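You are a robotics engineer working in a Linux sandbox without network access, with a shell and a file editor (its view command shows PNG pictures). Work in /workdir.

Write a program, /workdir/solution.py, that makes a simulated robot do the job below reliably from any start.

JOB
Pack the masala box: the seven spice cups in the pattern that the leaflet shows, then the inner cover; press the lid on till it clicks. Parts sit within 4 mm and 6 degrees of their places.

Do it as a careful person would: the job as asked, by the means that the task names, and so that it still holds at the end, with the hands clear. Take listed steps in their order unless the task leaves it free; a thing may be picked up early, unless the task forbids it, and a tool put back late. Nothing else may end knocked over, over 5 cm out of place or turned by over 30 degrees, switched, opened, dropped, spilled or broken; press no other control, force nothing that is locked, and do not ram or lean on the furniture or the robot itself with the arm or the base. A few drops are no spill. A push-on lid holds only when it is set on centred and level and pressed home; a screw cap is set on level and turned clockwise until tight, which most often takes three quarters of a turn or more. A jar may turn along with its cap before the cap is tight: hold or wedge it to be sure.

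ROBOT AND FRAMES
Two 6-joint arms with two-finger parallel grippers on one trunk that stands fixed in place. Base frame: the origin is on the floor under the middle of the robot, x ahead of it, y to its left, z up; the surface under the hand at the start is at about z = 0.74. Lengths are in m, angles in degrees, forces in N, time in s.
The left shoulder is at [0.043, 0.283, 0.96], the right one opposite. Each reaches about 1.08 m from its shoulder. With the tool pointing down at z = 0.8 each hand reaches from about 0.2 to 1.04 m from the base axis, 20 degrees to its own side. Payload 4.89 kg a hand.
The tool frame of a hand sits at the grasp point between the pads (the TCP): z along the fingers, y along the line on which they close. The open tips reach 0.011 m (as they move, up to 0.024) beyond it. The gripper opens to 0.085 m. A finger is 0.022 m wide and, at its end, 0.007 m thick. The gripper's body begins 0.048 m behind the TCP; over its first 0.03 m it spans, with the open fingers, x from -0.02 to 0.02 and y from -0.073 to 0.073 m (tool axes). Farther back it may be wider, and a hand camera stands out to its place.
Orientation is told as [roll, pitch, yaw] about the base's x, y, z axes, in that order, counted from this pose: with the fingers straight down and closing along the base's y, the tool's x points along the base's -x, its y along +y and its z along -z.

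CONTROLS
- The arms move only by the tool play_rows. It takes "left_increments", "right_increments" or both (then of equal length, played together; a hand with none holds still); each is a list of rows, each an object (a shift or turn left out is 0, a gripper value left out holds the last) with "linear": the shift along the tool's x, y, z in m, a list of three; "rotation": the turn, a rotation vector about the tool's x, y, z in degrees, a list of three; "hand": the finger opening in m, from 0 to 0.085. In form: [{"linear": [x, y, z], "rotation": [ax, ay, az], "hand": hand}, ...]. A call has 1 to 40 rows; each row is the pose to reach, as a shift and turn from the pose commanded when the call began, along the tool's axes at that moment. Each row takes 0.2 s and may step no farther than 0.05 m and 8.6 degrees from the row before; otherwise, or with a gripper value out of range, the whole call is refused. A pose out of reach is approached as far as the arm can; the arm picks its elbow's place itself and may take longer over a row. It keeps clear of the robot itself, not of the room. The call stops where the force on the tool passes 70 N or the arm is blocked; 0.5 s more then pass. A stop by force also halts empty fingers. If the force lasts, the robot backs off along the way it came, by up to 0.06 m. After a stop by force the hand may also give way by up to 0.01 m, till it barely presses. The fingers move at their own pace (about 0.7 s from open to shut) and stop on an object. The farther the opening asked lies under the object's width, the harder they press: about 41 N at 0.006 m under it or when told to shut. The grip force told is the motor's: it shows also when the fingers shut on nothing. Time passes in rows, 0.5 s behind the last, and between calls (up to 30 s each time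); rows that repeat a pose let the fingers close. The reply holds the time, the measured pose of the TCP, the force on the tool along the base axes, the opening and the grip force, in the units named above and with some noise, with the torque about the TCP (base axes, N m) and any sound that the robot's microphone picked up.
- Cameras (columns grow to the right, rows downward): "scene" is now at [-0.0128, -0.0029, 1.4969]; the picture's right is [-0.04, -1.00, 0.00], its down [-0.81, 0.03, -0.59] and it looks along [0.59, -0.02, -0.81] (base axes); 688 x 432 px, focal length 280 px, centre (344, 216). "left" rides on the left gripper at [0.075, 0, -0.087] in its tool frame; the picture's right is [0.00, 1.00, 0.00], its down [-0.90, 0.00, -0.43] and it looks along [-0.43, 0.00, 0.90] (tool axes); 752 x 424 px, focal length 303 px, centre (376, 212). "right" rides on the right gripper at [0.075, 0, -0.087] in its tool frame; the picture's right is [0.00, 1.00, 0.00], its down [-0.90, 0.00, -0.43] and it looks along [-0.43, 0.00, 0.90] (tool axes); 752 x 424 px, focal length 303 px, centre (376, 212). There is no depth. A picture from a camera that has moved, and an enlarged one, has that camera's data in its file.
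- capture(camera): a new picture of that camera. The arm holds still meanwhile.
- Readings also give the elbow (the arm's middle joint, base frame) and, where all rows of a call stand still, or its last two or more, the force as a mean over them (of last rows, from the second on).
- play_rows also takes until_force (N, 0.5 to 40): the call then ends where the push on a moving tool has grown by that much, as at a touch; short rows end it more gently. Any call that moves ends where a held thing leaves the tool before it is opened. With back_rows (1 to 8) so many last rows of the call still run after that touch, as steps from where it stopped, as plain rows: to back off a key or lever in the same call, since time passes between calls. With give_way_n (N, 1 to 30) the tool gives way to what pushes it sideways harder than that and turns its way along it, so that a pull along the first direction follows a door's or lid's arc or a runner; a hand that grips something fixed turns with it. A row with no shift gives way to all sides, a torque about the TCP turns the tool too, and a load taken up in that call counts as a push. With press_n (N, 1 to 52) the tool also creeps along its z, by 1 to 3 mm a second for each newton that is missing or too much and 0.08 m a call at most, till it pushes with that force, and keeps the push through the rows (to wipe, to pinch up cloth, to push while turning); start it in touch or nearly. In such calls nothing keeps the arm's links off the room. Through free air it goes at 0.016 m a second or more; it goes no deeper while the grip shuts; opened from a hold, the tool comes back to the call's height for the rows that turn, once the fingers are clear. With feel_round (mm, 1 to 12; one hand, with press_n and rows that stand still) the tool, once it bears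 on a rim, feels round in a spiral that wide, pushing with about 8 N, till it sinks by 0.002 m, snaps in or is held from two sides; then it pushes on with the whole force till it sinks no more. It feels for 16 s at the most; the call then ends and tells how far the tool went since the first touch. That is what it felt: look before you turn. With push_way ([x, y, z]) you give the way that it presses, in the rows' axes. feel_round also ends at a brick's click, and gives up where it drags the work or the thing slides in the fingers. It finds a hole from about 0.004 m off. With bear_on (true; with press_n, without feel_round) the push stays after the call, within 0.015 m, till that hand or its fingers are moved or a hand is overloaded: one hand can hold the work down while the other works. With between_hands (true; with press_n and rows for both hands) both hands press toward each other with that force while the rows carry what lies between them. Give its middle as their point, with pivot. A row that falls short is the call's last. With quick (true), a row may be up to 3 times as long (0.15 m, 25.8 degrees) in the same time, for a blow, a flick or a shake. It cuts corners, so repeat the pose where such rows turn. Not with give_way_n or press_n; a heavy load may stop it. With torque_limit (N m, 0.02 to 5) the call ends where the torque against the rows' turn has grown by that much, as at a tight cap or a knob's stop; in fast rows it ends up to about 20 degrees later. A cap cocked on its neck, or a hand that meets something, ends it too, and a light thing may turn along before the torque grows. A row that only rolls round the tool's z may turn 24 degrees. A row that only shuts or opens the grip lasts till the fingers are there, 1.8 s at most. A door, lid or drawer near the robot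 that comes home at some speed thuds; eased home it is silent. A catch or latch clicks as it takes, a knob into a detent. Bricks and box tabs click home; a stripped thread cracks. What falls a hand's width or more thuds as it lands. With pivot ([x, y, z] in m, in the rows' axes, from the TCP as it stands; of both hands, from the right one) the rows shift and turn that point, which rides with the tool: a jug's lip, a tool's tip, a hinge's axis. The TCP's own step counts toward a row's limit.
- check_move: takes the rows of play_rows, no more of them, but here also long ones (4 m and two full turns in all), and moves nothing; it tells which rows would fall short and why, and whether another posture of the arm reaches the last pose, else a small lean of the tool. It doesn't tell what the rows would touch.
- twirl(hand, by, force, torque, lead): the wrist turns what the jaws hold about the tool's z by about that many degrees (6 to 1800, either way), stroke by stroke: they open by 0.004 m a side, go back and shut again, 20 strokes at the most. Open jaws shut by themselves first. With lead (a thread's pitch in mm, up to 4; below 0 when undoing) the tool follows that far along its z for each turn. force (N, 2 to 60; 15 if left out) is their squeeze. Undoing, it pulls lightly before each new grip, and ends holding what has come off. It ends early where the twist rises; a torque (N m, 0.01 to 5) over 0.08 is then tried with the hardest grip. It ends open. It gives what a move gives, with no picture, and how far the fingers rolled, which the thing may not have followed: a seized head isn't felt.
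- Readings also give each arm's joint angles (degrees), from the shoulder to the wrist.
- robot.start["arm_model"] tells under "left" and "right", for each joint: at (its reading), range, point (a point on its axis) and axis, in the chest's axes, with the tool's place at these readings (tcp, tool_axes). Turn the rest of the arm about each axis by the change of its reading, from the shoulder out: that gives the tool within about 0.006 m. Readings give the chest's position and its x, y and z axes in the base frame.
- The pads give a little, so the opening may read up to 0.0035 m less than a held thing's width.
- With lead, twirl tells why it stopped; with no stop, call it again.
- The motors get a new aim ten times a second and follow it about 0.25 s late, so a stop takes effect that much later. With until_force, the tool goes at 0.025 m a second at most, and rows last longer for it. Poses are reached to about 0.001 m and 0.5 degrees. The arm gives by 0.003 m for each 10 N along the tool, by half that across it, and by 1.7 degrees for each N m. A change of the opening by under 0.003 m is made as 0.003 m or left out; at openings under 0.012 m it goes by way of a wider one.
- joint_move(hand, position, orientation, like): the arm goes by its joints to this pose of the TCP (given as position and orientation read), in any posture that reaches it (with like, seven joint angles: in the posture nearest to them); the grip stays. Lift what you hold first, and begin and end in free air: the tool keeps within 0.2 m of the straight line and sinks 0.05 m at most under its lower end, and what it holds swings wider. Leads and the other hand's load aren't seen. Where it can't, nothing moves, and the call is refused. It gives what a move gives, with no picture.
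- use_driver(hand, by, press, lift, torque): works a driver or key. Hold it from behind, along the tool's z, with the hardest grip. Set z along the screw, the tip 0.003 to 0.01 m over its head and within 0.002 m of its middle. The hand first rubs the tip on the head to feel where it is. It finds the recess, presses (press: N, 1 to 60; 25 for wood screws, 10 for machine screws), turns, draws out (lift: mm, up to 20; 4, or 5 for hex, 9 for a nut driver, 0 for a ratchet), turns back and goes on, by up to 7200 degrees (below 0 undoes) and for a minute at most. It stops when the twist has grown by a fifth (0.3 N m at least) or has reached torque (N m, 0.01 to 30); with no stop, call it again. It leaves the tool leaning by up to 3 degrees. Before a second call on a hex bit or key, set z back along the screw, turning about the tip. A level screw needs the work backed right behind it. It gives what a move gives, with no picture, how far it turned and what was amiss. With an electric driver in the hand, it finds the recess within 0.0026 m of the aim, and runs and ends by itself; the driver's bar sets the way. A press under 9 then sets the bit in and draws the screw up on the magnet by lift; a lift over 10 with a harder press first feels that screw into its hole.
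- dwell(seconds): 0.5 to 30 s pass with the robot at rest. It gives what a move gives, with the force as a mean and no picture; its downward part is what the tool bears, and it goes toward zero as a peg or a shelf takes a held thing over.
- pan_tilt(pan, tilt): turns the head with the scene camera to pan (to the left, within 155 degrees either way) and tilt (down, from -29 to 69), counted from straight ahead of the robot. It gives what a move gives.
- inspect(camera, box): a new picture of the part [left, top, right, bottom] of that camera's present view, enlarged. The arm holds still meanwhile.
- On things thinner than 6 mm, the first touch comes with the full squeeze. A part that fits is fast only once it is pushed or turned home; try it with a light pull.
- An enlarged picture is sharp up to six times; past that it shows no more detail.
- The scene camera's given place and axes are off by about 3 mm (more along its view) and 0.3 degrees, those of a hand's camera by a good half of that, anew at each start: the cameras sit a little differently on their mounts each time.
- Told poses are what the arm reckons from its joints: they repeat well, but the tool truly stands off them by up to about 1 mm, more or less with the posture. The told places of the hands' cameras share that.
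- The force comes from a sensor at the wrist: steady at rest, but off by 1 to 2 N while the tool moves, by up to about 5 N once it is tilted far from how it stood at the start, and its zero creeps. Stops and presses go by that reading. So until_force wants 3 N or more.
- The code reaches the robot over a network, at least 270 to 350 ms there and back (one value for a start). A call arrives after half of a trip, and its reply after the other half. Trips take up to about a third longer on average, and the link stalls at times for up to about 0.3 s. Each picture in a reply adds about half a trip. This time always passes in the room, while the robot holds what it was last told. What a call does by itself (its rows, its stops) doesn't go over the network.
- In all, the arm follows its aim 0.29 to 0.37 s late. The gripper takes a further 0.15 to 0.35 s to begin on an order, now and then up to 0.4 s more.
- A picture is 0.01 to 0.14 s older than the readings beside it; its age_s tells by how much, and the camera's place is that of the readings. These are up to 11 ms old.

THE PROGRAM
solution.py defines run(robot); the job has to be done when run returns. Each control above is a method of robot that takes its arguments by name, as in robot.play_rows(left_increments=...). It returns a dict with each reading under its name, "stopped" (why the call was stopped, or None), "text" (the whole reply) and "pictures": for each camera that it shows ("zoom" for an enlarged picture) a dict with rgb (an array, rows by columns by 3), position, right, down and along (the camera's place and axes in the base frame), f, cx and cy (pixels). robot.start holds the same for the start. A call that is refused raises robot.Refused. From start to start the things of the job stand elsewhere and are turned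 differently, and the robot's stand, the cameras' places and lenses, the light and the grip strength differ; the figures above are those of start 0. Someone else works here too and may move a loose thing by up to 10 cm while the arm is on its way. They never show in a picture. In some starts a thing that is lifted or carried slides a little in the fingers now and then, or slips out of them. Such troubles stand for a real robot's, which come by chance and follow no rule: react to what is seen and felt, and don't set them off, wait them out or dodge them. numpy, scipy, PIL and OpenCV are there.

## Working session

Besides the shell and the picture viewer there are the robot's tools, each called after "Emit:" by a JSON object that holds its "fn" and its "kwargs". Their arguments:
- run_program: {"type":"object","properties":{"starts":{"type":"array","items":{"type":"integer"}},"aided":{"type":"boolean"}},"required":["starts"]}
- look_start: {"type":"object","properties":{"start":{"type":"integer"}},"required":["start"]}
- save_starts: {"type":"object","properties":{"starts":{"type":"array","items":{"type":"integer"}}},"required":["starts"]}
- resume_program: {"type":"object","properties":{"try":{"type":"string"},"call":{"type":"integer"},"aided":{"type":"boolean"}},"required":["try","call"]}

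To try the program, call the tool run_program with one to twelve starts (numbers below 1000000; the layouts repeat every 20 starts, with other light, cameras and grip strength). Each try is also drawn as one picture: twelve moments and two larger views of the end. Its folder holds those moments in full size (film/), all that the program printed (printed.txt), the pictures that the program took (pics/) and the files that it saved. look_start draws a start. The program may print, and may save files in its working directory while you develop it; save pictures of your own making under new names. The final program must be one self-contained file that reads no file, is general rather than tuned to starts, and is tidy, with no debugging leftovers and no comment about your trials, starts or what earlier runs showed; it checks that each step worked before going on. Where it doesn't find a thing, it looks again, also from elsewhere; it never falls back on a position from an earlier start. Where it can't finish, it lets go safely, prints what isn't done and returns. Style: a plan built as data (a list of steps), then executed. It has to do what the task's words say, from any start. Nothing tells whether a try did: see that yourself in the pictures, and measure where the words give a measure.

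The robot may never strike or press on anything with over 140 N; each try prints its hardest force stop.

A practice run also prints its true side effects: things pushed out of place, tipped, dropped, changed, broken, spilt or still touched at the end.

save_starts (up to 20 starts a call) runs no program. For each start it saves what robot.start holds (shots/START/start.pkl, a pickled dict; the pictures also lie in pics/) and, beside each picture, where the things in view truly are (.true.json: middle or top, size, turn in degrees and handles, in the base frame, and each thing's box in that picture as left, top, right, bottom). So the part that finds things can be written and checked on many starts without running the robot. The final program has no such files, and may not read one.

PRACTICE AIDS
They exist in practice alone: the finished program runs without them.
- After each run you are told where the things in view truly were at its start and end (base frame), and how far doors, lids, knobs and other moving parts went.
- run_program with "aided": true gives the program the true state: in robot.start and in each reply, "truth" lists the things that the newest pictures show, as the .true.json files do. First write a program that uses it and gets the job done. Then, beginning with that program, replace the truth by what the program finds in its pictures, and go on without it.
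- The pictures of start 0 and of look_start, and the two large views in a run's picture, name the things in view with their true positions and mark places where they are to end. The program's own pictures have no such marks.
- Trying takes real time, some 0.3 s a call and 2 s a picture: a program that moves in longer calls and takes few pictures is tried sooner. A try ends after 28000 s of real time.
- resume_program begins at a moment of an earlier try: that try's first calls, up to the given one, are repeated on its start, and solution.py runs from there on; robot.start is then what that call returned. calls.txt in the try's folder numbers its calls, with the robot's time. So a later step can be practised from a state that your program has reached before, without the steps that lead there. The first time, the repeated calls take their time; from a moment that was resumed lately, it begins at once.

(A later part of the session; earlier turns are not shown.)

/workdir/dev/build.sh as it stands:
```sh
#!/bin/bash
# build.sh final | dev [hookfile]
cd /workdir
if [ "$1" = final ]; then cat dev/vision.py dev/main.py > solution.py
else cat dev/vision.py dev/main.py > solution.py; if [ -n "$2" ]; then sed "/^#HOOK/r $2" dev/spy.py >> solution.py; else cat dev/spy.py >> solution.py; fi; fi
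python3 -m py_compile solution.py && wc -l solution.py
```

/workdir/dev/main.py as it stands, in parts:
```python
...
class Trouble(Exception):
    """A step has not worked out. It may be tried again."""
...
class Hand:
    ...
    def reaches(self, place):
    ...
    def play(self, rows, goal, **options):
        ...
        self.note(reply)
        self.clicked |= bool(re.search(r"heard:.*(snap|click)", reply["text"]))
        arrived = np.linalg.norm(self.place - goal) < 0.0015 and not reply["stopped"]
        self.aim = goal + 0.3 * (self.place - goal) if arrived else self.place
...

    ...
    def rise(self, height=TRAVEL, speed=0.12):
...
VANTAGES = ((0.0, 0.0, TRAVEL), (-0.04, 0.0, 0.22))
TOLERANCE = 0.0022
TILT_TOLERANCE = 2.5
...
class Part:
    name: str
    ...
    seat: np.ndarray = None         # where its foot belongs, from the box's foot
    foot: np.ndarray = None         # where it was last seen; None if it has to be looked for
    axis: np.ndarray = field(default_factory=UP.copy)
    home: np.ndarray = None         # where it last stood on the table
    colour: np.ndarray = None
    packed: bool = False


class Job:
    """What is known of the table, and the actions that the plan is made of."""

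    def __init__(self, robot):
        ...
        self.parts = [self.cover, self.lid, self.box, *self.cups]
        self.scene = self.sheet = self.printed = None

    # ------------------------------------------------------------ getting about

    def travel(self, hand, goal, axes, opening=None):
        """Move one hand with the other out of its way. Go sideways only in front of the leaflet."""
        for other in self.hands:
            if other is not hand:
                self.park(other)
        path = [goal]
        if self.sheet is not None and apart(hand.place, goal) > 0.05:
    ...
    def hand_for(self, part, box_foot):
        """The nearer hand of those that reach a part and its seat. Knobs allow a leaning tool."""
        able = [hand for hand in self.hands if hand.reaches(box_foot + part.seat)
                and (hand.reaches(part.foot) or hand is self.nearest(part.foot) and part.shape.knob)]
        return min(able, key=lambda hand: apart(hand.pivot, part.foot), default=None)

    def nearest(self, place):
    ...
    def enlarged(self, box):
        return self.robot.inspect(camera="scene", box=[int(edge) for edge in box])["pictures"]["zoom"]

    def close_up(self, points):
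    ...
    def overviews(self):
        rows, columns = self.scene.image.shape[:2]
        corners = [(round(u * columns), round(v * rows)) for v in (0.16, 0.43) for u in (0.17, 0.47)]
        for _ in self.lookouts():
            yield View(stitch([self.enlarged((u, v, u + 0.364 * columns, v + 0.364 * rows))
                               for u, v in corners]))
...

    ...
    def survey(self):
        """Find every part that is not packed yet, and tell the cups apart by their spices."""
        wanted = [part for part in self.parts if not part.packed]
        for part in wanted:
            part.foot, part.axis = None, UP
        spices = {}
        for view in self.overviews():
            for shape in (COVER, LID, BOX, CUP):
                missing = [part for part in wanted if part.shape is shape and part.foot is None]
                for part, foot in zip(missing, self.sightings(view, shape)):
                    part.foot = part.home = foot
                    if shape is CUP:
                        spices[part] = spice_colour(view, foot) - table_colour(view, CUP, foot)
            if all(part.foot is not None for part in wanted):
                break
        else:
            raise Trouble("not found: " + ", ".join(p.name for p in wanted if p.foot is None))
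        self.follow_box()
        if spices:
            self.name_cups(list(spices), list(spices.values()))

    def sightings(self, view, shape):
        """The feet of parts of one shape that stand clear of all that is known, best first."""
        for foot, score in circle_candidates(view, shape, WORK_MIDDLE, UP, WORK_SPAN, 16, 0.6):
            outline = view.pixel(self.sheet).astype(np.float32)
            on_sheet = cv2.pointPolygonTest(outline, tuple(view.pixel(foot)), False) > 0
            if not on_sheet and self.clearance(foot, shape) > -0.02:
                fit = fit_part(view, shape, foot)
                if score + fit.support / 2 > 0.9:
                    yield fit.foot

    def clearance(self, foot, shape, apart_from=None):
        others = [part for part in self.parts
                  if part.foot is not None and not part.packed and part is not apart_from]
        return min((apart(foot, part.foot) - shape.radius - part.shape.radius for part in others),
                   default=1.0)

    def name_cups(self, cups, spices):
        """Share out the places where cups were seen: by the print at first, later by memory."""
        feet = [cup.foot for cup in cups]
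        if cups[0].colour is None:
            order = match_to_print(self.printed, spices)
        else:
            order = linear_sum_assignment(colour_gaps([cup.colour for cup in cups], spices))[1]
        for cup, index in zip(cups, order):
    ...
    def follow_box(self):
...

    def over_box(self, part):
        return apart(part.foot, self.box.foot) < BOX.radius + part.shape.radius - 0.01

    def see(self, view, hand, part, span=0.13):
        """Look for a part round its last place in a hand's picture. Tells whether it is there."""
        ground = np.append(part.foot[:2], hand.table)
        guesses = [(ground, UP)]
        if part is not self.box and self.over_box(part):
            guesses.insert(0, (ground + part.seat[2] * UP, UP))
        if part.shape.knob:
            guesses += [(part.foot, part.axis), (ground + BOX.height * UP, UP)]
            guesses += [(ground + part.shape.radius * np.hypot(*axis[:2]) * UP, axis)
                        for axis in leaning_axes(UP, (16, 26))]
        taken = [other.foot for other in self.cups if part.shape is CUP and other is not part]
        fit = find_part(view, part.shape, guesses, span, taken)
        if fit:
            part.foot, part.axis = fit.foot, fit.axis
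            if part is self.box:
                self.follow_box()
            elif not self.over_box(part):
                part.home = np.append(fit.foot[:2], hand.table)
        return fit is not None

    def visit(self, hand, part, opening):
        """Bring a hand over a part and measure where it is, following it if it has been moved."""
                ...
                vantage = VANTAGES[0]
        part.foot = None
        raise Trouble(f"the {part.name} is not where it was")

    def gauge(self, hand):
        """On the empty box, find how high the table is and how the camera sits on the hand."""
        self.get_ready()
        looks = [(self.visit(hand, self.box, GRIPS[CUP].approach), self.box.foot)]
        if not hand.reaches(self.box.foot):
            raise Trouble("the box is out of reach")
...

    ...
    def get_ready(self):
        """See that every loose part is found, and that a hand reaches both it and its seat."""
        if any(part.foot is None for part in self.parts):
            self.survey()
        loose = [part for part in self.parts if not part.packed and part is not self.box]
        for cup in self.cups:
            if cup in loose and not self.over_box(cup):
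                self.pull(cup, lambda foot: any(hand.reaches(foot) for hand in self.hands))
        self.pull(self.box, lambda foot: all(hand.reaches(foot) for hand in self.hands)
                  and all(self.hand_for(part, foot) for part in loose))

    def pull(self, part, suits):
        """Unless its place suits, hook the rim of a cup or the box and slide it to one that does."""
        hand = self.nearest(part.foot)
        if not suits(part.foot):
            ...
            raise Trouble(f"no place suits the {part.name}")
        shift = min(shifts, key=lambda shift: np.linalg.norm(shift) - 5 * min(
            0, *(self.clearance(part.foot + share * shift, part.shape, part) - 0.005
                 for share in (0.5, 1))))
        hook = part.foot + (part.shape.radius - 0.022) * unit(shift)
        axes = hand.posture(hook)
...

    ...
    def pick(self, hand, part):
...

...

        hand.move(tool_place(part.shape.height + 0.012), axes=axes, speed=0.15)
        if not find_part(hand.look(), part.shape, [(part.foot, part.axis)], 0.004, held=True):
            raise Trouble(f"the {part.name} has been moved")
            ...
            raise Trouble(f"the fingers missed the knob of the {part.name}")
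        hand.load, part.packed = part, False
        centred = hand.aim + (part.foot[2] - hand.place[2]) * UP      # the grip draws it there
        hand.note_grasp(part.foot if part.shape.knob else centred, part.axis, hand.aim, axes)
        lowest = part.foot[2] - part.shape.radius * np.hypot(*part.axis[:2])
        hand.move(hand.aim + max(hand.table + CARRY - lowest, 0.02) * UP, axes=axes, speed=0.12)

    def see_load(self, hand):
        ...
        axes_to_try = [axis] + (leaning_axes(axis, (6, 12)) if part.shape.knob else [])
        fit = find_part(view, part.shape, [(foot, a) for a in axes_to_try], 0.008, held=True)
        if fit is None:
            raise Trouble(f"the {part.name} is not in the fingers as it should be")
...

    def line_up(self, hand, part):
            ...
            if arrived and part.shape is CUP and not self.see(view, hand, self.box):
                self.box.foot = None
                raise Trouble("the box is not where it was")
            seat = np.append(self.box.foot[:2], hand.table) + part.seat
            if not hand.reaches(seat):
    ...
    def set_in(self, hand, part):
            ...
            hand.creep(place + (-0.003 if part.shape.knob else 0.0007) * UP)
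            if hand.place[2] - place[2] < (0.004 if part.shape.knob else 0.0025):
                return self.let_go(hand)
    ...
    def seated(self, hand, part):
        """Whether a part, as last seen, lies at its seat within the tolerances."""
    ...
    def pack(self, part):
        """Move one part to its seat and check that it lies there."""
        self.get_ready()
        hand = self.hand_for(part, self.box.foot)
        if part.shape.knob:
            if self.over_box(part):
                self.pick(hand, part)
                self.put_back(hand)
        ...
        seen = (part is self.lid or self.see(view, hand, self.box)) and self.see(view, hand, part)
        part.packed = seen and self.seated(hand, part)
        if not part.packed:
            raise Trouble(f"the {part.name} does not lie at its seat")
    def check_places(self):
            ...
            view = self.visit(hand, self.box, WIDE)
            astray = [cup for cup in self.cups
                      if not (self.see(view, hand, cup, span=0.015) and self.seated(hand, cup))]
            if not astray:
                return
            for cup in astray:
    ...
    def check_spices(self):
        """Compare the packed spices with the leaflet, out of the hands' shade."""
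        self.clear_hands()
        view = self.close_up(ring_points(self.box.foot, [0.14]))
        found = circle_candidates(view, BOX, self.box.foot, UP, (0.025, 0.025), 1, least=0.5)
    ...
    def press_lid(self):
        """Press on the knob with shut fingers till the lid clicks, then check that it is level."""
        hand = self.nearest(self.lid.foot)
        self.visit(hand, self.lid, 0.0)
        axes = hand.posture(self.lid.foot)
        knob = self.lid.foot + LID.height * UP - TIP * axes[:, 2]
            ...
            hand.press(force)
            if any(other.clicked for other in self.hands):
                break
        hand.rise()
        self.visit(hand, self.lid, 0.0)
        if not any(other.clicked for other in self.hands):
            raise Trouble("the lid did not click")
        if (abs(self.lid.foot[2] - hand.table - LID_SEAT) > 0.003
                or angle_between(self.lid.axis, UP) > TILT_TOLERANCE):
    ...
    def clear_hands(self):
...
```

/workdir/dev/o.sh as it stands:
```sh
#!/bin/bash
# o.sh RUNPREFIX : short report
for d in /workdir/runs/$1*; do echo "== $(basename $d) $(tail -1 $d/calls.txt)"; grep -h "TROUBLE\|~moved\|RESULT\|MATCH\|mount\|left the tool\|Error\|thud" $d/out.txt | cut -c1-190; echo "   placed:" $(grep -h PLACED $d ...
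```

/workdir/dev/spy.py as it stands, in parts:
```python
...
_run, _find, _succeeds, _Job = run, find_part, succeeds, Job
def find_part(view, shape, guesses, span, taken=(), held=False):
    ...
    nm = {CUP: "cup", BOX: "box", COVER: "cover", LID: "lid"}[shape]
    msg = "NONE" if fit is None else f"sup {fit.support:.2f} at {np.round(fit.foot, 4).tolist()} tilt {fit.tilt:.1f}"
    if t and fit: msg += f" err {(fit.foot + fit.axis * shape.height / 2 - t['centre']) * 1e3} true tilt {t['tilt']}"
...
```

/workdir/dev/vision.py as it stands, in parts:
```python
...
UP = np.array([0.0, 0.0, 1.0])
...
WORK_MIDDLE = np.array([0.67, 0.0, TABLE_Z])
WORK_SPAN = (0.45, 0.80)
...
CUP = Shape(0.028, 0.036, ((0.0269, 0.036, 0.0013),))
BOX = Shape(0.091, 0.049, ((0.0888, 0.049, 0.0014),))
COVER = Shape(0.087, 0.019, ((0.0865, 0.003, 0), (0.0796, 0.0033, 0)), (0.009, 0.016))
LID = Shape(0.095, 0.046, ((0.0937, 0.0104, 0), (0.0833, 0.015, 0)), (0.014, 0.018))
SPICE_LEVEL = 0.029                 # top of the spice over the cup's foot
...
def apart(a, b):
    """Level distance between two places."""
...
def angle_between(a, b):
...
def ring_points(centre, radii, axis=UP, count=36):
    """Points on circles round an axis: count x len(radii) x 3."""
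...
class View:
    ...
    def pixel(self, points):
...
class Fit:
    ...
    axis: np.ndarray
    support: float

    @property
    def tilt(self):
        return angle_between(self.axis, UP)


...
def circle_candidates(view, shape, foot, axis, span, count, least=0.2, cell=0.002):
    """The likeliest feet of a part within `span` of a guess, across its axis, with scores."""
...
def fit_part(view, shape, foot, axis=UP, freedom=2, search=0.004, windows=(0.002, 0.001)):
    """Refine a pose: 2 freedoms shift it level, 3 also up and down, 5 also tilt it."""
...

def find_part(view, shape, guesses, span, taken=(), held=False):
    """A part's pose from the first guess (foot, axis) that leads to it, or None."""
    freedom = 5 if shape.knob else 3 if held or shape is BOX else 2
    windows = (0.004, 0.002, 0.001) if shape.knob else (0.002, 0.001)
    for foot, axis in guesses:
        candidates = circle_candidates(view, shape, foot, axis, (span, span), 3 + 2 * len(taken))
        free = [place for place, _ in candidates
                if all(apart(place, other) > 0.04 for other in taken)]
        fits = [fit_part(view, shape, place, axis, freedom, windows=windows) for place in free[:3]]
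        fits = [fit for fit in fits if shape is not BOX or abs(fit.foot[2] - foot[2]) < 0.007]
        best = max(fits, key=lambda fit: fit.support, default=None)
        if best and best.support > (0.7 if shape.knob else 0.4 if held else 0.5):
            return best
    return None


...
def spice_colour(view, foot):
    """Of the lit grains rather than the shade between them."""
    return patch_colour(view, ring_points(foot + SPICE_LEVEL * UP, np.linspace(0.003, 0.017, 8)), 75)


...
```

```bash
cd /workdir && cp dev/main.py dev/main_015.py && python3 - <<'E'
s=open('dev/vision.py').read()
def rep(old,new):
    global s
    assert s.count(old)==1,(s.count(old),old)
    s=s.replace(old,new)
rep('''    support: float

    @property
    def tilt(self):
        return angle_between(self.axis, UP)
''','''    support: float
''')
rep('''def find_part(view, shape, guesses, span, taken=(), held=False):
    """A part's pose from the first guess (foot, axis) that leads to it, or None."""
    freedom = 5 if shape.knob else 3 if held or shape is BOX else 2
    windows = (0.004, 0.002, 0.001) if shape.knob else (0.002, 0.001)
    for foot, axis in guesses:
        candidates = circle_candidates(view, shape, foot, axis, (span, span), 3 + 2 * len(taken))
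        free = [place for place, _ in candidates
                if all(apart(place, other) > 0.04 for other in taken)]
        fits = [fit_part(view, shape, place, axis, freedom, windows=windows) for place in free[:3]]
        fits = [fit for fit in fits if shape is not BOX or abs(fit.foot[2] - foot[2]) < 0.007]
        best = max(fits, key=lambda fit: fit.support, default=None)
        if best and best.support > (0.7 if shape.knob else 0.4 if held else 0.5):
            return best
    return None
''','''def find_part(view, shape, guesses, span, taken=(), at_fingers=False):
    """A part's pose from the first guess (foot, axis) that leads to it, or None."""
    freedom = 5 if shape.knob else 3 if at_fingers or shape is BOX else 2
    windows = (0.004, 0.002, 0.001) if shape.knob else (0.002, 0.001)
    best, rating = None, 0.7 if shape.knob else 0.9 if at_fingers else 1.1
    for foot, axis in guesses:
        candidates = circle_candidates(view, shape, foot, axis, (span, span), 3 + 2 * len(taken))
        free = [(place, score) for place, score in candidates
                if all(apart(place, other) > 0.04 for other in taken)]
        for place, score in free[:3]:
            fit = fit_part(view, shape, place, axis, freedom, windows=windows)
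            merit = fit.support + (0 if shape.knob else score)
            if merit > rating and (shape is not BOX or abs(fit.foot[2] - foot[2]) < 0.007):
                best, rating = fit, merit
        if best:
            break
    return best
''')
rep('''    return patch_colour(view, ring_points(foot + SPICE_LEVEL * UP, np.linspace(0.003, 0.017, 8)), 75)
''','''    grains = ring_points(foot + SPICE_LEVEL * UP, np.linspace(0.003, 0.017, 8))
    return patch_colour(view, grains, share=75)
''')
open('dev/vision.py','w').write(s)

s=open('dev/main.py').read()
rep('''TOLERANCE = 0.0022''','''TOLERANCE = 0.0025''')
rep('''    foot: np.ndarray = None         # where it was last seen; None if it has to be looked for
''','''    foot: np.ndarray = None         # where it was last seen
''')
rep('''    packed: bool = False

''','''    lost: bool = True
    packed: bool = False

''')
rep('''        able = [hand for hand in self.hands if hand.reaches(box_foot + part.seat)
                and (hand.reaches(part.foot) or hand is self.nearest(part.foot) and part.shape.knob)]
''','''        leaning = self.nearest(part.foot) if part.shape.knob else None
        able = [hand for hand in self.hands if hand.reaches(box_foot + part.seat)
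                and (hand.reaches(part.foot) or hand is leaning)]
''')
rep('''        return self.robot.inspect(camera="scene", box=[int(edge) for edge in box])["pictures"]["zoom"]
''','''        reply = self.robot.inspect(camera="scene", box=[int(edge) for edge in box])
        return reply["pictures"]["zoom"]
''')
rep('''        corners = [(round(u * columns), round(v * rows)) for v in (0.16, 0.43) for u in (0.17, 0.47)]
''','''        corners = [(round(u * columns), round(v * rows))
                   for v in (0.16, 0.43) for u in (0.17, 0.47)]
''')
rep('''            part.foot, part.axis = None, UP
        spices = {}
        for view in self.overviews():
            for shape in (COVER, LID, BOX, CUP):
                missing = [part for part in wanted if part.shape is shape and part.foot is None]
                for part, foot in zip(missing, self.sightings(view, shape)):
                    part.foot = part.home = foot
                    if shape is CUP:
                        spices[part] = spice_colour(view, foot) - table_colour(view, CUP, foot)
            if all(part.foot is not None for part in wanted):
                break
        else:
            raise Trouble("not found: " + ", ".join(p.name for p in wanted if p.foot is None))
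        self.follow_box()
        if spices:
            self.name_cups(list(spices), list(spices.values()))

    def sightings(self, view, shape):
        """The feet of parts of one shape that stand clear of all that is known, best first."""
        for foot, score in circle_candidates(view, shape, WORK_MIDDLE, UP, WORK_SPAN, 16, 0.6):
            outline = view.pixel(self.sheet).astype(np.float32)
            on_sheet = cv2.pointPolygonTest(outline, tuple(view.pixel(foot)), False) > 0
            if not on_sheet and self.clearance(foot, shape) > -0.02:
                fit = fit_part(view, shape, foot)
                if score + fit.support / 2 > 0.9:
                    yield fit.foot

    def clearance(self, foot, shape, apart_from=None):
        others = [part for part in self.parts
                  if part.foot is not None and not part.packed and part is not apart_from]
        return min((apart(foot, part.foot) - shape.radius - part.shape.radius for part in others),
                   default=1.0)

    def name_cups(self, cups, spices):
        """Share out the places where cups were seen: by the print at first, later by memory."""
        feet = [cup.foot for cup in cups]
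        if cups[0].colour is None:
            order = match_to_print(self.printed, spices)
        else:
            order = linear_sum_assignment(colour_gaps([cup.colour for cup in cups], spices))[1]
        for cup, index in zip(cups, order):
            cup.foot = cup.home = feet[index]
            cup.colour = spices[index]
''','''            part.lost, part.axis = True, UP
        spices = {}
        for view in self.overviews():
            for shape in (COVER, LID, BOX, CUP):
                missing = [part for part in wanted if part.shape is shape and part.lost]
                for part, foot in zip(missing, self.sightings(view, shape)):
                    part.foot, part.lost = foot, False
                    self.follow_box()
                    if shape is CUP:
                        spices[part] = spice_colour(view, foot) - table_colour(view, CUP, foot)
            if not any(part.lost for part in wanted):
                return self.name_cups(list(spices), list(spices.values()))
        raise Trouble("not found: " + ", ".join(part.name for part in wanted if part.lost))

    def sightings(self, view, shape):
        """The feet of parts of one shape that stand clear of all that is known, best first."""
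        outline = view.pixel(self.sheet).astype(np.float32)
        for foot, score in circle_candidates(view, shape, WORK_MIDDLE, UP, WORK_SPAN, 24, 0.6):
            on_sheet = cv2.pointPolygonTest(outline, tuple(view.pixel(foot)), False) > 0
            in_box = shape is CUP and not self.box.lost and self.over_box(foot, CUP)
            if not on_sheet and clearance(foot, shape, self.cups if in_box else self.loose) > -0.02:
                fit = fit_part(view, shape, foot)
                if score + fit.support > 1.25:
                    yield fit.foot

    def name_cups(self, cups, spices):
        """Share out the places where cups were seen: by the print at first, later by memory."""
        if not cups:
            return
        if cups[0].colour is None:
            order = match_to_print(self.printed, spices)
        else:
            order = linear_sum_assignment(colour_gaps([cup.colour for cup in cups], spices))[1]
        for cup, foot, index in zip(cups, [cups[index].foot for index in order], order):
            cup.foot, cup.colour = foot, spices[index]
''')
rep('''    def over_box(self, part):
        return apart(part.foot, self.box.foot) < BOX.radius + part.shape.radius - 0.01

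    def see(self, view, hand, part, span=0.13):
        """Look for a part round its last place in a hand's picture. Tells whether it is there."""
        ground = np.append(part.foot[:2], hand.table)
        guesses = [(ground, UP)]
        if part is not self.box and self.over_box(part):
            guesses.insert(0, (ground + part.seat[2] * UP, UP))
        if part.shape.knob:
            guesses += [(part.foot, part.axis), (ground + BOX.height * UP, UP)]
            guesses += [(ground + part.shape.radius * np.hypot(*axis[:2]) * UP, axis)
                        for axis in leaning_axes(UP, (16, 26))]
        taken = [other.foot for other in self.cups if part.shape is CUP and other is not part]
        fit = find_part(view, part.shape, guesses, span, taken)
        if fit:
            part.foot, part.axis = fit.foot, fit.axis
            if part is self.box:
                self.follow_box()
            elif not self.over_box(part):
                part.home = np.append(fit.foot[:2], hand.table)
        return fit is not None
''','''    def over_box(self, foot, shape):
        """Whether a cup stands inside the box, or the cover or the lid lies on it, even partly."""
        overlap = shape.radius - 0.01 if shape.knob else -0.015
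        return shape is not BOX and apart(foot, self.box.foot) < BOX.radius + overlap

    def resting(self, hand, part, place):
        """A part's foot if it lies level at a place: on the table, or else at its seat's height."""
        inside = self.over_box(place, part.shape)
        return np.append(place[:2], hand.table + (part.seat[2] if inside else 0))

    def see(self, view, hand, part, span=0.13):
        """Look for a part round its last place in a hand's picture. Tells whether it is there."""
        guess = self.resting(hand, part, part.foot)
        guesses, taken = [(guess, UP)], []
        if part.shape.knob:
            ground = np.append(guess[:2], hand.table)
            guesses += [(ground, UP), (part.foot, part.axis), (ground + BOX.height * UP, UP)]
            guesses += [(ground + part.shape.radius * np.hypot(*axis[:2]) * UP, axis)
                        for axis in leaning_axes(UP, (16, 26))]
        elif part.shape is CUP:
            taken = [cup.foot for cup in self.cups if cup is not part]
        fit = find_part(view, part.shape, guesses, span, taken)
        if fit and part.shape is CUP and self.resting(hand, part, fit.foot)[2] != guess[2]:
            fit = fit_part(view, CUP, self.resting(hand, part, fit.foot))
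        if fit:
            part.foot, part.axis = fit.foot, fit.axis
            if part is self.box:
                self.follow_box()
        return fit is not None
''')
rep('''        part.foot = None
        raise Trouble(f"the {part.name} is not where it was")''','''        part.lost, part.packed = True, False
        raise Trouble(f"the {part.name} is not where it was")''')
rep('''        if any(part.foot is None for part in self.parts):
            self.survey()
        loose = [part for part in self.parts if not part.packed and part is not self.box]
        for cup in self.cups:
            if cup in loose and not self.over_box(cup):
                self.pull(cup, lambda foot: any(hand.reaches(foot) for hand in self.hands))
        self.pull(self.box, lambda foot: all(hand.reaches(foot) for hand in self.hands)
                  and all(self.hand_for(part, foot) for part in loose))

    def pull(self, part, suits):
        """Unless its place suits, hook the rim of a cup or the box and slide it to one that does."""
''','''        if any(part.lost for part in self.parts):
            self.survey()
        for part in self.loose:
            if part.shape is CUP and not self.over_box(part.foot, CUP):
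                self.pull(part, lambda foot: any(hand.reaches(foot) for hand in self.hands))
        to_pack = [part for part in self.loose if part is not self.box]
        self.pull(self.box, lambda foot: all(hand.reaches(foot) for hand in self.hands)
                  and all(self.hand_for(part, foot) for part in to_pack))

    def pull(self, part, suits):
        """Unless its place suits, hook a cup or the box by the rim and slide it to one that does."""
''')
rep('''        shift = min(shifts, key=lambda shift: np.linalg.norm(shift) - 5 * min(
            0, *(self.clearance(part.foot + share * shift, part.shape, part) - 0.005
                 for share in (0.5, 1))))
''','''        others = [other for other in self.loose if other is not part]
        shift = min(shifts, key=lambda shift: np.linalg.norm(shift) - 5 * min(
            0.005, *(clearance(part.foot + k * shift, part.shape, others) for k in (0.5, 1))))
''')
rep('''0.004, held=True):''','''0.004, at_fingers=True):''')
rep('''        fit = find_part(view, part.shape, [(foot, a) for a in axes_to_try], 0.008, held=True)
''','''        fit = find_part(view, part.shape, [(foot, a) for a in axes_to_try], 0.008, at_fingers=True)
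''')
rep('''        hand.load, part.packed = part, False
''','''        hand.load, part.packed = part, False
        if not self.over_box(part.foot, part.shape):
            part.home = part.foot
''')
rep('''                self.box.foot = None
                raise Trouble("the box is not where it was")
            seat''','''                self.box.lost = True
                raise Trouble("the box is not where it was")
            seat''')
rep('''< (0.004 if part.shape.knob else 0.0025):''','''< (0.004 if part.shape.knob else 0.008):''')
rep('''        hand = self.hand_for(part, self.box.foot)
        if part.shape.knob:
            if self.over_box(part):
''','''        hand = self.hand_for(part, self.box.foot)
        if part.shape.knob:
            if self.over_box(part.foot, part.shape):
''')
rep('''        part.packed = seen and self.seated(hand, part)
''','''        part.packed = seen and self.seated(hand, part) or part is self.lid and self.clicked
''')
rep('''            self.box.foot = None
            raise Trouble("the box is not where it was")
        spices''','''            self.box.lost = True
            raise Trouble("the box is not where it was")
        spices''')
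rep('''        self.clear_hands()
        view = self.close_up(''','''        self.get_ready()
        self.clear_hands()
        view = self.close_up(''')
rep('''        hand = self.nearest(self.lid.foot)
        self.visit(hand, self.lid, 0.0)
        axes''','''        if not self.lid.packed:
            self.pack(self.lid)
        hand = self.nearest(self.lid.foot)
        self.visit(hand, self.lid, 0.0)
        axes''')
rep('''            if any(other.clicked for other in self.hands):
                break
        hand.rise()
        self.visit(hand, self.lid, 0.0)
        if not any(other.clicked for other in self.hands):
            raise Trouble("the lid did not click")
''','''            if self.clicked:
                break
        hand.rise()
        self.visit(hand, self.lid, 0.0)
        if not self.clicked:
            self.lid.packed = False
            raise Trouble("the lid did not click")
''')
rep('''        self.scene = self.sheet = self.printed = None
''','''        self.scene = self.sheet = self.printed = None

    @property
    def loose(self):
        return [part for part in self.parts if not part.packed]

    @property
    def clicked(self):
        return any(hand.clicked for hand in self.hands)
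''')
rep('''        wanted = [part for part in self.parts if not part.packed]
''','''        wanted = self.loose
''')
rep('''class Job:
''','''def clearance(foot, shape, others):
    """The least gap between a shape at a place and the other parts, as far as they are known."""
    return min((apart(foot, part.foot) - shape.radius - part.shape.radius
                for part in others if not part.lost), default=1.0)


class Job:
''')
rep('''        self.clicked |= bool(re.search(r"heard:.*(snap|click)", reply["text"]))
''','''        if self.listening and re.search(r"heard:.*(snap|click)", reply["text"]):
            self.clicked = True
''') if False else None
open('dev/main.py','w').write(s)
E
grep -rh "heard" runs/*/out.txt | grep -o "heard.*" | sort | uniq -c; awk 'length>100{print FILENAME": "FNR}' dev/vision.py dev/main.py
```

```text
      7 heard: snap']
dev/main.py: 406
```

```bash
cd /workdir && sed -n 406p dev/main.py && python3 - <<'E'
s=open('dev/main.py').read()
def rep(old,new):
    global s
    assert s.count(old)==1,(s.count(old),old)
    s=s.replace(old,new)
rep('''        part.lost, part.packed = True, False
''','''        part.lost = True
''')
rep('''            astray = [cup for cup in self.cups
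                      if not (self.see(view, hand, cup, span=0.015) and self.seated(hand, cup))]
            if not astray:
''','''            for cup in self.cups:
                cup.packed = self.see(view, hand, cup, span=0.015) and self.seated(hand, cup)
            astray = [cup for cup in self.cups if not cup.packed]
            if not astray:
''')
rep('''        """Unless its place suits, hook a cup or the box by the rim and slide it to one that does."""
''','''        """Unless its place suits, hook a cup's or the box's rim and slide it to one that does."""
''')
rep('''        hand.load, part.packed = part, False
''','''        hand.load, part.packed = part, False
        for either in self.hands:
            either.clicked = False
''')
rep('''            part.foot, part.axis = fit.foot, fit.axis
''','''            part.foot, part.axis, part.lost = fit.foot, fit.axis, False
''')
open('dev/main.py','w').write(s)
s=open('dev/spy.py').read()
rep('''def find_part(view, shape, guesses, span, taken=(), held=False):
    t0 = _time.process_time(); fit = _find(view, shape, guesses, span, taken, held);''','''def find_part(view, shape, guesses, span, taken=(), at_fingers=False):
    held = at_fingers
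    _SPY.log[-1].setdefault("finds", []).append(dict(shape=[CUP, BOX, COVER, LID].index(shape), guesses=guesses, span=span, taken=list(taken), held=held))
    t0 = _time.process_time(); fit = _find(view, shape, guesses, span, taken, held);''')
rep("tilt {fit.tilt:.1f}","tilt {angle_between(fit.axis, UP):.1f}")
open('dev/spy.py','w').write(s)
E
awk 'length>100{print FILENAME": "FNR}' dev/vision.py dev/main.py; dev/build.sh dev
```

```text
        """Unless its place suits, hook a cup or the box by the rim and slide it to one that does."""
1146 solution.py
```

Emit:
{"fn": "run_program", "kwargs": {"starts": [10,2,3,5,6,7], "aided": true}}

```text
start 10: the program ran to its end; ended at 431 s after 196 calls; force stops 0; side effects: none; picture: runs/016_start10/film.png
truly, at the start (base frame, m): round masala box middle [0.824, 0.005, 0.764], turned -85.0 degrees; turmeric cup middle [0.618, -0.031, 0.758], turned 50.0 degrees; chilli powder cup middle [0.642, 0.164, 0.758], turned 107.0 degrees; mustard seed cup middle [0.827, -0.178, 0.758], turned -75.0 degrees; salt cup middle [0.618, 0.329, 0.758], turned -126.0 degrees; cardamom cup middle [0.523, -0.228, 0.758], turned 122.0 degrees; cumin cup middle [0.592, 0.057, 0.758], turned 168.0 degrees; coriander seed cup middle [0.524, -0.087, 0.758], turned 78.0 degrees; white-rimmed inner cover middle [0.896, -0.375, 0.749], turned 92.0 degrees; domed masala box lid middle [0.808, 0.25, 0.763], turned -88.0 degrees
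truly, at the end (base frame, m): round masala box middle [0.785, -0.01, 0.764], turned -84.0 degrees; turmeric cup middle [0.786, -0.011, 0.762], turned 49.0 degrees; chilli powder cup middle [0.844, -0.011, 0.762], turned 107.0 degrees; mustard seed cup middle [0.814, 0.04, 0.762], turned -15.0 degrees; salt cup middle [0.756, 0.039, 0.762], turned 175.0 degrees; cardamom cup middle [0.728, -0.011, 0.762], turned 121.0 degrees; cumin cup middle [0.757, -0.062, 0.762], turned -131.0 degrees; coriander seed cup middle [0.814, -0.062, 0.762], turned 18.0 degrees; white-rimmed inner cover middle [0.785, -0.011, 0.789], turned 91.0 degrees; domed masala box lid middle [0.785, -0.01, 0.804], turned -88.0 degrees
The box is packed and its lid has clicked home.

start 2: the program ran to its end; ended at 421 s after 191 calls; force stops 0; side effects: none; picture: runs/016_start2/film.png
truly, at the start (base frame, m): round masala box middle [0.65, -0.093, 0.764], turned -80.0 degrees; turmeric cup middle [0.47, -0.438, 0.758], turned 169.0 degrees; chilli powder cup middle [0.473, -0.206, 0.758], turned 29.0 degrees; mustard seed cup middle [0.37, -0.271, 0.758], turned 65.0 degrees; salt cup middle [0.61, 0.335, 0.758], turned 85.0 degrees; cardamom cup middle [0.388, -0.059, 0.758], turned 175.0 degrees; cumin cup middle [0.444, 0.083, 0.758], turned -118.0 degrees; coriander seed cup middle [0.52, -0.538, 0.758], turned -150.0 degrees; white-rimmed inner cover middle [0.629, -0.355, 0.749], turned -101.0 degrees; domed masala box lid middle [0.643, 0.165, 0.763], turned -84.0 degrees; masala box leaflet middle [0.919, -0.115, 0.873], turned -89.0 degrees
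truly, at the end (base frame, m): round masala box middle [0.65, -0.093, 0.764], turned -80.0 degrees; turmeric cup middle [0.65, -0.093, 0.762], turned 170.0 degrees; chilli powder cup middle [0.708, -0.094, 0.762], turned 29.0 degrees; mustard seed cup middle [0.679, -0.043, 0.762], turned 124.0 degrees; salt cup middle [0.622, -0.043, 0.762], turned 25.0 degrees; cardamom cup middle [0.591, -0.092, 0.762], turned 175.0 degrees; cumin cup middle [0.622, -0.144, 0.762], turned -58.0 degrees; coriander seed cup middle [0.678, -0.144, 0.762], turned 150.0 degrees; white-rimmed inner cover middle [0.65, -0.093, 0.789], turned -101.0 degrees; domed masala box lid middle [0.65, -0.093, 0.804], turned -84.0 degrees
The box is packed and its lid has clicked home.

start 3: the program ran to its end; ended at 413 s after 198 calls; force stops 0; side effects: none; picture: runs/016_start3/film.png
truly, at the start (base frame, m): round masala box middle [0.642, 0.068, 0.764], turned -9.0 degrees; turmeric cup middle [0.487, -0.258, 0.758], turned -82.0 degrees; chilli powder cup middle [0.447, 0.012, 0.758], turned -160.0 degrees; mustard seed cup middle [0.387, -0.307, 0.758], turned -118.0 degrees; salt cup middle [0.472, 0.243, 0.758], turned 5.0 degrees; cardamom cup middle [0.533, -0.11, 0.758], turned -174.0 degrees; cumin cup middle [0.429, 0.118, 0.758], turned 168.0 degrees; coriander seed cup middle [0.723, -0.434, 0.758], turned 94.0 degrees; white-rimmed inner cover middle [0.692, -0.236, 0.749], turned 105.0 degrees; domed masala box lid middle [0.678, 0.316, 0.763], turned 178.0 degrees; masala box leaflet middle [0.916, -0.04, 0.873], turned -90.0 degrees
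truly, at the end (base frame, m): round masala box middle [0.642, 0.068, 0.764], turned -9.0 degrees; turmeric cup middle [0.641, 0.068, 0.762], turned -81.0 degrees; chilli powder cup middle [0.7, 0.068, 0.762], turned -159.0 degrees; mustard seed cup middle [0.671, 0.118, 0.762], turned -59.0 degrees; salt cup middle [0.612, 0.119, 0.762], turned -51.0 degrees; cardamom cup middle [0.583, 0.068, 0.762], turned -174.0 degrees; cumin cup middle [0.612, 0.017, 0.762], turned -130.0 degrees; coriander seed cup middle [0.671, 0.017, 0.762], turned 34.0 degrees; white-rimmed inner cover middle [0.642, 0.068, 0.789], turned 105.0 degrees; domed masala box lid middle [0.642, 0.068, 0.803], turned 178.0 degrees
set cup no. 4 in its place: the cup no. 4 has been moved
The box is packed and its lid has clicked home.

start 5: the program ran to its end; ended at 398 s after 187 calls; force stops 0; side effects: none; picture: runs/016_start5/film.png
truly, at the start (base frame, m): round masala box middle [0.702, -0.094, 0.764], turned -93.0 degrees; turmeric cup middle [0.56, -0.328, 0.758], turned 55.0 degrees; chilli powder cup middle [0.533, -0.224, 0.758], turned 103.0 degrees; mustard seed cup middle [0.53, -0.424, 0.758], turned -95.0 degrees; salt cup middle [0.527, 0.306, 0.758], turned -111.0 degrees; cardamom cup middle [0.771, -0.547, 0.758], turned 107.0 degrees; cumin cup middle [0.519, 0.005, 0.758], turned -147.0 degrees; coriander seed cup middle [0.584, -0.528, 0.758], turned 80.0 degrees; white-rimmed inner cover middle [0.74, -0.341, 0.749], turned -80.0 degrees; domed masala box lid middle [0.697, 0.161, 0.763], turned -105.0 degrees; masala box leaflet middle [0.967, -0.125, 0.873], turned -88.0 degrees
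truly, at the end (base frame, m): round masala box middle [0.702, -0.094, 0.764], turned -93.0 degrees; turmeric cup middle [0.702, -0.095, 0.762], turned 56.0 degrees; chilli powder cup middle [0.76, -0.095, 0.762], turned 104.0 degrees; mustard seed cup middle [0.731, -0.044, 0.762], turned -35.0 degrees; salt cup middle [0.674, -0.043, 0.762], turned -171.0 degrees; cardamom cup middle [0.644, -0.094, 0.762], turned 108.0 degrees; cumin cup middle [0.672, -0.145, 0.762], turned -87.0 degrees; coriander seed cup middle [0.73, -0.145, 0.762], turned 22.0 degrees; white-rimmed inner cover middle [0.702, -0.095, 0.789], turned -80.0 degrees; domed masala box lid middle [0.702, -0.094, 0.803], turned -105.0 degrees
The box is packed and its lid has clicked home.

start 6: the program ran to its end; ended at 441 s after 203 calls; force stops 0; side effects: none; picture: runs/016_start6/film.png
truly, at the start (base frame, m): round masala box middle [0.629, 0.056, 0.764], turned -91.0 degrees; turmeric cup middle [0.397, -0.075, 0.758], turned 76.0 degrees; chilli powder cup middle [0.679, 0.218, 0.758], turned -116.0 degrees; mustard seed cup middle [0.539, -0.091, 0.758], turned -106.0 degrees; salt cup middle [0.448, 0.473, 0.758], turned 99.0 degrees; cardamom cup middle [0.575, -0.402, 0.758], turned 81.0 degrees; cumin cup middle [0.391, 0.234, 0.758], turned -168.0 degrees; coriander seed cup middle [0.538, -0.254, 0.758], turned 169.0 degrees; white-rimmed inner cover middle [0.701, -0.168, 0.749], turned -93.0 degrees; domed masala box lid middle [0.735, 0.406, 0.763], turned -109.0 degrees; masala box leaflet middle [0.912, 0.039, 0.873], turned -89.0 degrees
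truly, at the end (base frame, m): round masala box middle [0.629, 0.056, 0.764], turned -91.0 degrees; turmeric cup middle [0.631, 0.056, 0.762], turned 78.0 degrees; chilli powder cup middle [0.688, 0.056, 0.762], turned -117.0 degrees; mustard seed cup middle [0.659, 0.108, 0.762], turned -45.0 degrees; salt cup middle [0.601, 0.106, 0.762], turned 38.0 degrees; cardamom cup middle [0.572, 0.055, 0.762], turned 84.0 degrees; cumin cup middle [0.6, 0.006, 0.762], turned -110.0 degrees; coriander seed cup middle [0.658, 0.004, 0.762], turned 109.0 degrees; white-rimmed inner cover middle [0.629, 0.055, 0.789], turned -94.0 degrees; domed masala box lid middle [0.629, 0.056, 0.804], turned -108.0 degrees
The box is packed and its lid has clicked home.

start 7: the program ran to its end; ended at 421 s after 190 calls; force stops 0; side effects: none; picture: runs/016_start7/film.png
truly, at the start (base frame, m): round masala box middle [0.64, 0.022, 0.764], turned -94.0 degrees; turmeric cup middle [0.575, -0.252, 0.758], turned 35.0 degrees; chilli powder cup middle [0.452, -0.123, 0.758], turned -148.0 degrees; mustard seed cup middle [0.467, -0.432, 0.758], turned -27.0 degrees; salt cup middle [0.458, 0.35, 0.758], turned 158.0 degrees; cardamom cup middle [0.677, -0.183, 0.758], turned -49.0 degrees; cumin cup middle [0.493, 0.145, 0.758], turned -10.0 degrees; coriander seed cup middle [0.478, -0.284, 0.758], turned 166.0 degrees; white-rimmed inner cover middle [0.852, -0.305, 0.749], turned -163.0 degrees; domed masala box lid middle [0.7, 0.232, 0.763], turned -90.0 degrees; masala box leaflet middle [0.915, 0.043, 0.873], turned -92.0 degrees
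truly, at the end (base frame, m): round masala box middle [0.64, 0.022, 0.764], turned -94.0 degrees; turmeric cup middle [0.64, 0.022, 0.762], turned 33.0 degrees; chilli powder cup middle [0.698, 0.022, 0.762], turned -149.0 degrees; mustard seed cup middle [0.669, 0.072, 0.762], turned 32.0 degrees; salt cup middle [0.61, 0.071, 0.762], turned 97.0 degrees; cardamom cup middle [0.582, 0.021, 0.762], turned -49.0 degrees; cumin cup middle [0.611, -0.029, 0.762], turned 49.0 degrees; coriander seed cup middle [0.668, -0.028, 0.762], turned 107.0 degrees; white-rimmed inner cover middle [0.641, 0.022, 0.789], turned -163.0 degrees; domed masala box lid middle [0.64, 0.022, 0.803], turned -90.0 degrees
set cup no. 1 in its place: the cup no. 1 has been moved
The box is packed and its lid has clicked home.
```

```bash
cd /workdir && dev/o.sh 016; ls runs/016_start3 runs/016_start3/film; cat shots/3/pics/*scene*.true.json | head -c 1500
```

```text
== 016_start10 196 430.8 s play_rows
   MATCH [5 4 6 3 1 2 0] margin 0.89 2 0
   ~moved round masala box [0.824, 0.005, 0.764] [0.785, -0.01, 0.764] -85.0 -84.0 0
   mount [0.1 0.6 0.5] 0.7401
   mount [ 1.2  0.1 -0.6] 0.7399
   MATCH [0 1 2 3 4 5 6] margin 0.84 2 0
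RESULT chil 1.4/0 cori 1.8/0 cumi 2.0/0 card 1.4/0 salt 1.2/0 must 0.2/0 turm 1.4/0 whit 1.0/0 dome 0.0/0 [0.781, 0.827]
   placed: [-0.3 -1.3 -0.1] [ 0.4 -0.7 0.3] [ 0.8 -0.6 0.1] [ 0.1 -1.2 0.5] [-0.2 -0.1 0. ] [ 0.3 -0.6 0.2] [ 1. -0.7 0.4]
== 016_start2 191 420.5 s play_rows
   MATCH [6 3 4 0 5 1 2] margin 0.88 2 0
   mount [-1.4  0.4 -0.3] 0.7403
   mount [-1.3 -1.3  0.9] 0.7409
   MATCH [0 1 2 3 4 5 6] margin 0.80 2 0
RESULT chil 1.0/0 cori 1.3/0 cumi 1.3/0 card 1.4/0 salt 1.0/0 must 0.2/0 turm 0.0/0 whit 0.0/0 dome 0.0/0 [0.781, 0.827]
   placed: [-0.9 0. 0. ] [0.9 0.2 0.3] [-0.3 0.5 -0.1] [ 0.7 0.5 -0. ] [ 0.2 0.7 -0.3] [-0.2 -0.8 -0.1] [0.5 0.4 0.2]
== 016_start3 198 413.1 s play_rows
   MATCH [6 3 4 2 5 0 1] margin 0.87 2 0
   mount [-2.3  0.3 -0.3] 0.7404
   mount [1.1 0.2 0.6] 0.7406
   ~moved salt cup [0.472, 0.243, 0.758] [0.496, 0.305, 0.758] 5.0 9.0 0
   ~moved salt cup [0.496, 0.305, 0.758] [0.502, 0.32, 0.758] 9.0 9.0 0
TROUBLE set cup no. 4 in its place the cup no. 4 has been moved
   MATCH [0 1 2 3 4 5 6] margin 0.80 2 0
RESULT chil 0.0/0 cori 0.8/0 cumi 1.3/0 card 1.0/0 salt 1.3/0 must 0.2/0 turm 1.0/0 whit 0.0/0 dome 0.0/0 [0.78, 0.826]
   placed: [ 0.3 -0.8 0. ] [-0.3 -0.2 -1.1] [-0.3 -0.3 0.1] [-0.1 0.7 0.1] [0.3 0.1 0.3] [ 0.6 -0.3 -0.2] [-0.3 -0.2 0.3]
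== 016_start5 187 397.7 s play_rows
   MATCH [6 4 5 2 3 1 0] margin 0.86 2 0
   mount [-1.2 -1.9 -0. ] 0.74
   mount [ 0.4 -1.9 -2.4] 0.74
   MATCH [0 1 2 3 4 5 6] margin 0.79 2 0
RESULT chil 1.0/0 cori 1.3/0 cumi 1.3/0 card 0.0/0 salt 1.3/0 must 0.2/0 turm 1.0/0 whit 1.0/0 dome 0.0/0 [0.78, 0.826]
   placed: [-1.1 -0.3 0.1] [-0.8 0.1 0.7] [ 0.1 -0.2 -0.2] [1.1 0.4 0.2] [ 0.5 0.3 -0.1] [ 0.6 -0.9 0.1] [-0. -0.5 0.4]
== 016_start6 203 440.6 s play_rows
   MATCH [5 3 6 0 4 2 1] margin 0.82 2 0
   mount [ 0.1 -1.1 -3.7] 0.7404
   mount [-1.4 -0.4  1.3] 0.7401
   MATCH [0 1 2 3 4 5 6] margin 0.81 2 0
RESULT chil 1.0/0 cori 1.8/0 cumi 0.2/0 card 1.4/0 salt 1.0/0 must 2.0/0 turm 2.0/0 whit 1.0/0 dome 0.0/0 [0.781, 0.827]
   placed: [ 2.1 -0.8 0.4] [0.7 0.6 0.1] [ 1.4 -0.7 -0.1] [ 0.6 0.7 -0.2] [0.6 1.4 0.5] [ 0.6 0.3 -0.1] [1.9 0.2 0.2]
== 016_start7 190 421.3 s play_rows
   MATCH [6 4 5 2 3 0 1] margin 0.84 2 0
   mount [-0.2  0.7  0.9] 0.7399
   mount [-1.1  0.1  3.2] 0.7401
   ~moved coriander seed cup [0.478, -0.284, 0.758] [0.45, -0.237, 0.758] 166.0 167.0 0
TROUBLE set cup no. 1 in its place the cup no. 1 has been moved
   MATCH [0 1 2 3 4 5 6] margin 0.78 2 0
RESULT chil 0.0/0 cori 1.0/0 cumi 0.8/0 card 1.0/0 salt 1.6/0 must 0.2/0 turm 0.0/0 whit 1.0/0 dome 0.0/0 [0.78, 0.826]
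   placed: [-0.5 -0. 0.2] [0.9 0.1 0.4] [ 0.9 -0.6 -0.2] [-1.6 -0.3 0.2] [ 0.8 -0.1 -0. ] [-0. -0.4 0.1] [0.5 0.3 0. ]
runs/016_start3:
calls.txt
film
film.png
log.pkl
out.txt
pics
printed.txt
solution.py

runs/016_start3/film:
00_0s.png
01_11s.png
02_41s.png
03_66s.png
04_91s.png
05_116s.png
06_153s.png
07_187s.png
08_242s.png
09_286s.png
10_359s.png
11_413s.png
{"time_s": 0.0, "things": [{"name": "round masala box", "centre": [0.642, 0.068, 0.764], "size": [0.182, 0.182, 0.049], "yaw": -9.0, "tilt": 0, "foot_top_z": [0.74, 0.789], "box": [298, 163, 352, 212]}, {"name": "turmeric cup", "centre": [0.487, -0.258, 0.758], "size": [0.056, 0.056, 0.036], "yaw": -82.0, "tilt": 0, "foot_top_z": [0.74, 0.776], "box": [420, 217, 440, 237]}, {"name": "chilli powder cup", "centre": [0.447, 0.012, 0.758], "size": [0.056, 0.056, 0.036], "yaw": -160.0, "tilt": 0, "foot_top_z": [0.74, 0.776], "box": [331, 226, 350, 247]}, {"name": "mustard seed cup", "centre": [0.387, -0.307, 0.758], "size": [0.056, 0.056, 0.036], "yaw": -118.0, "tilt": 0, "foot_top_z": [0.74, 0.776], "box": [441, 245, 463, 267]}, {"name": "salt cup", "centre": [0.472, 0.243, 0.758], "size": [0.056, 0.056, 0.036], "yaw": 5.0, "tilt": 0, "foot_top_z": [0.74, 0.776], "box": [255, 219, 275, 239]}, {"name": "cardamom cup", "centre": [0.533, -0.11, 0.758], "size": [0.056, 0.056, 0.036], "yaw": -174.0, "tilt": 0, "foot_top_z": [0.74, 0.776], "box": [371, 205, 389, 224]}, {"name": "cumin cup", "centre": [0.429, 0.118, 0.758], "size": [0.056, 0.056, 0.036], "yaw": 168.0, "tilt": 0, "foot_top_z": [0.74, 0.776], "box": [295, 231, 314, 252]}, {"name": "coriander seed cup", "centre": [0.723, -0.434, 0.758], "size": [0.056, 0.056, 0.036], "yaw": 94.0, "tilt": 0, "foot_top_z": [0.74, 0.776], "box": [459, 164, 478, 181]}, {"name": "white-rimmed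 inner cover", "centre": [0.692, -0.236, 0.749], "siz
```

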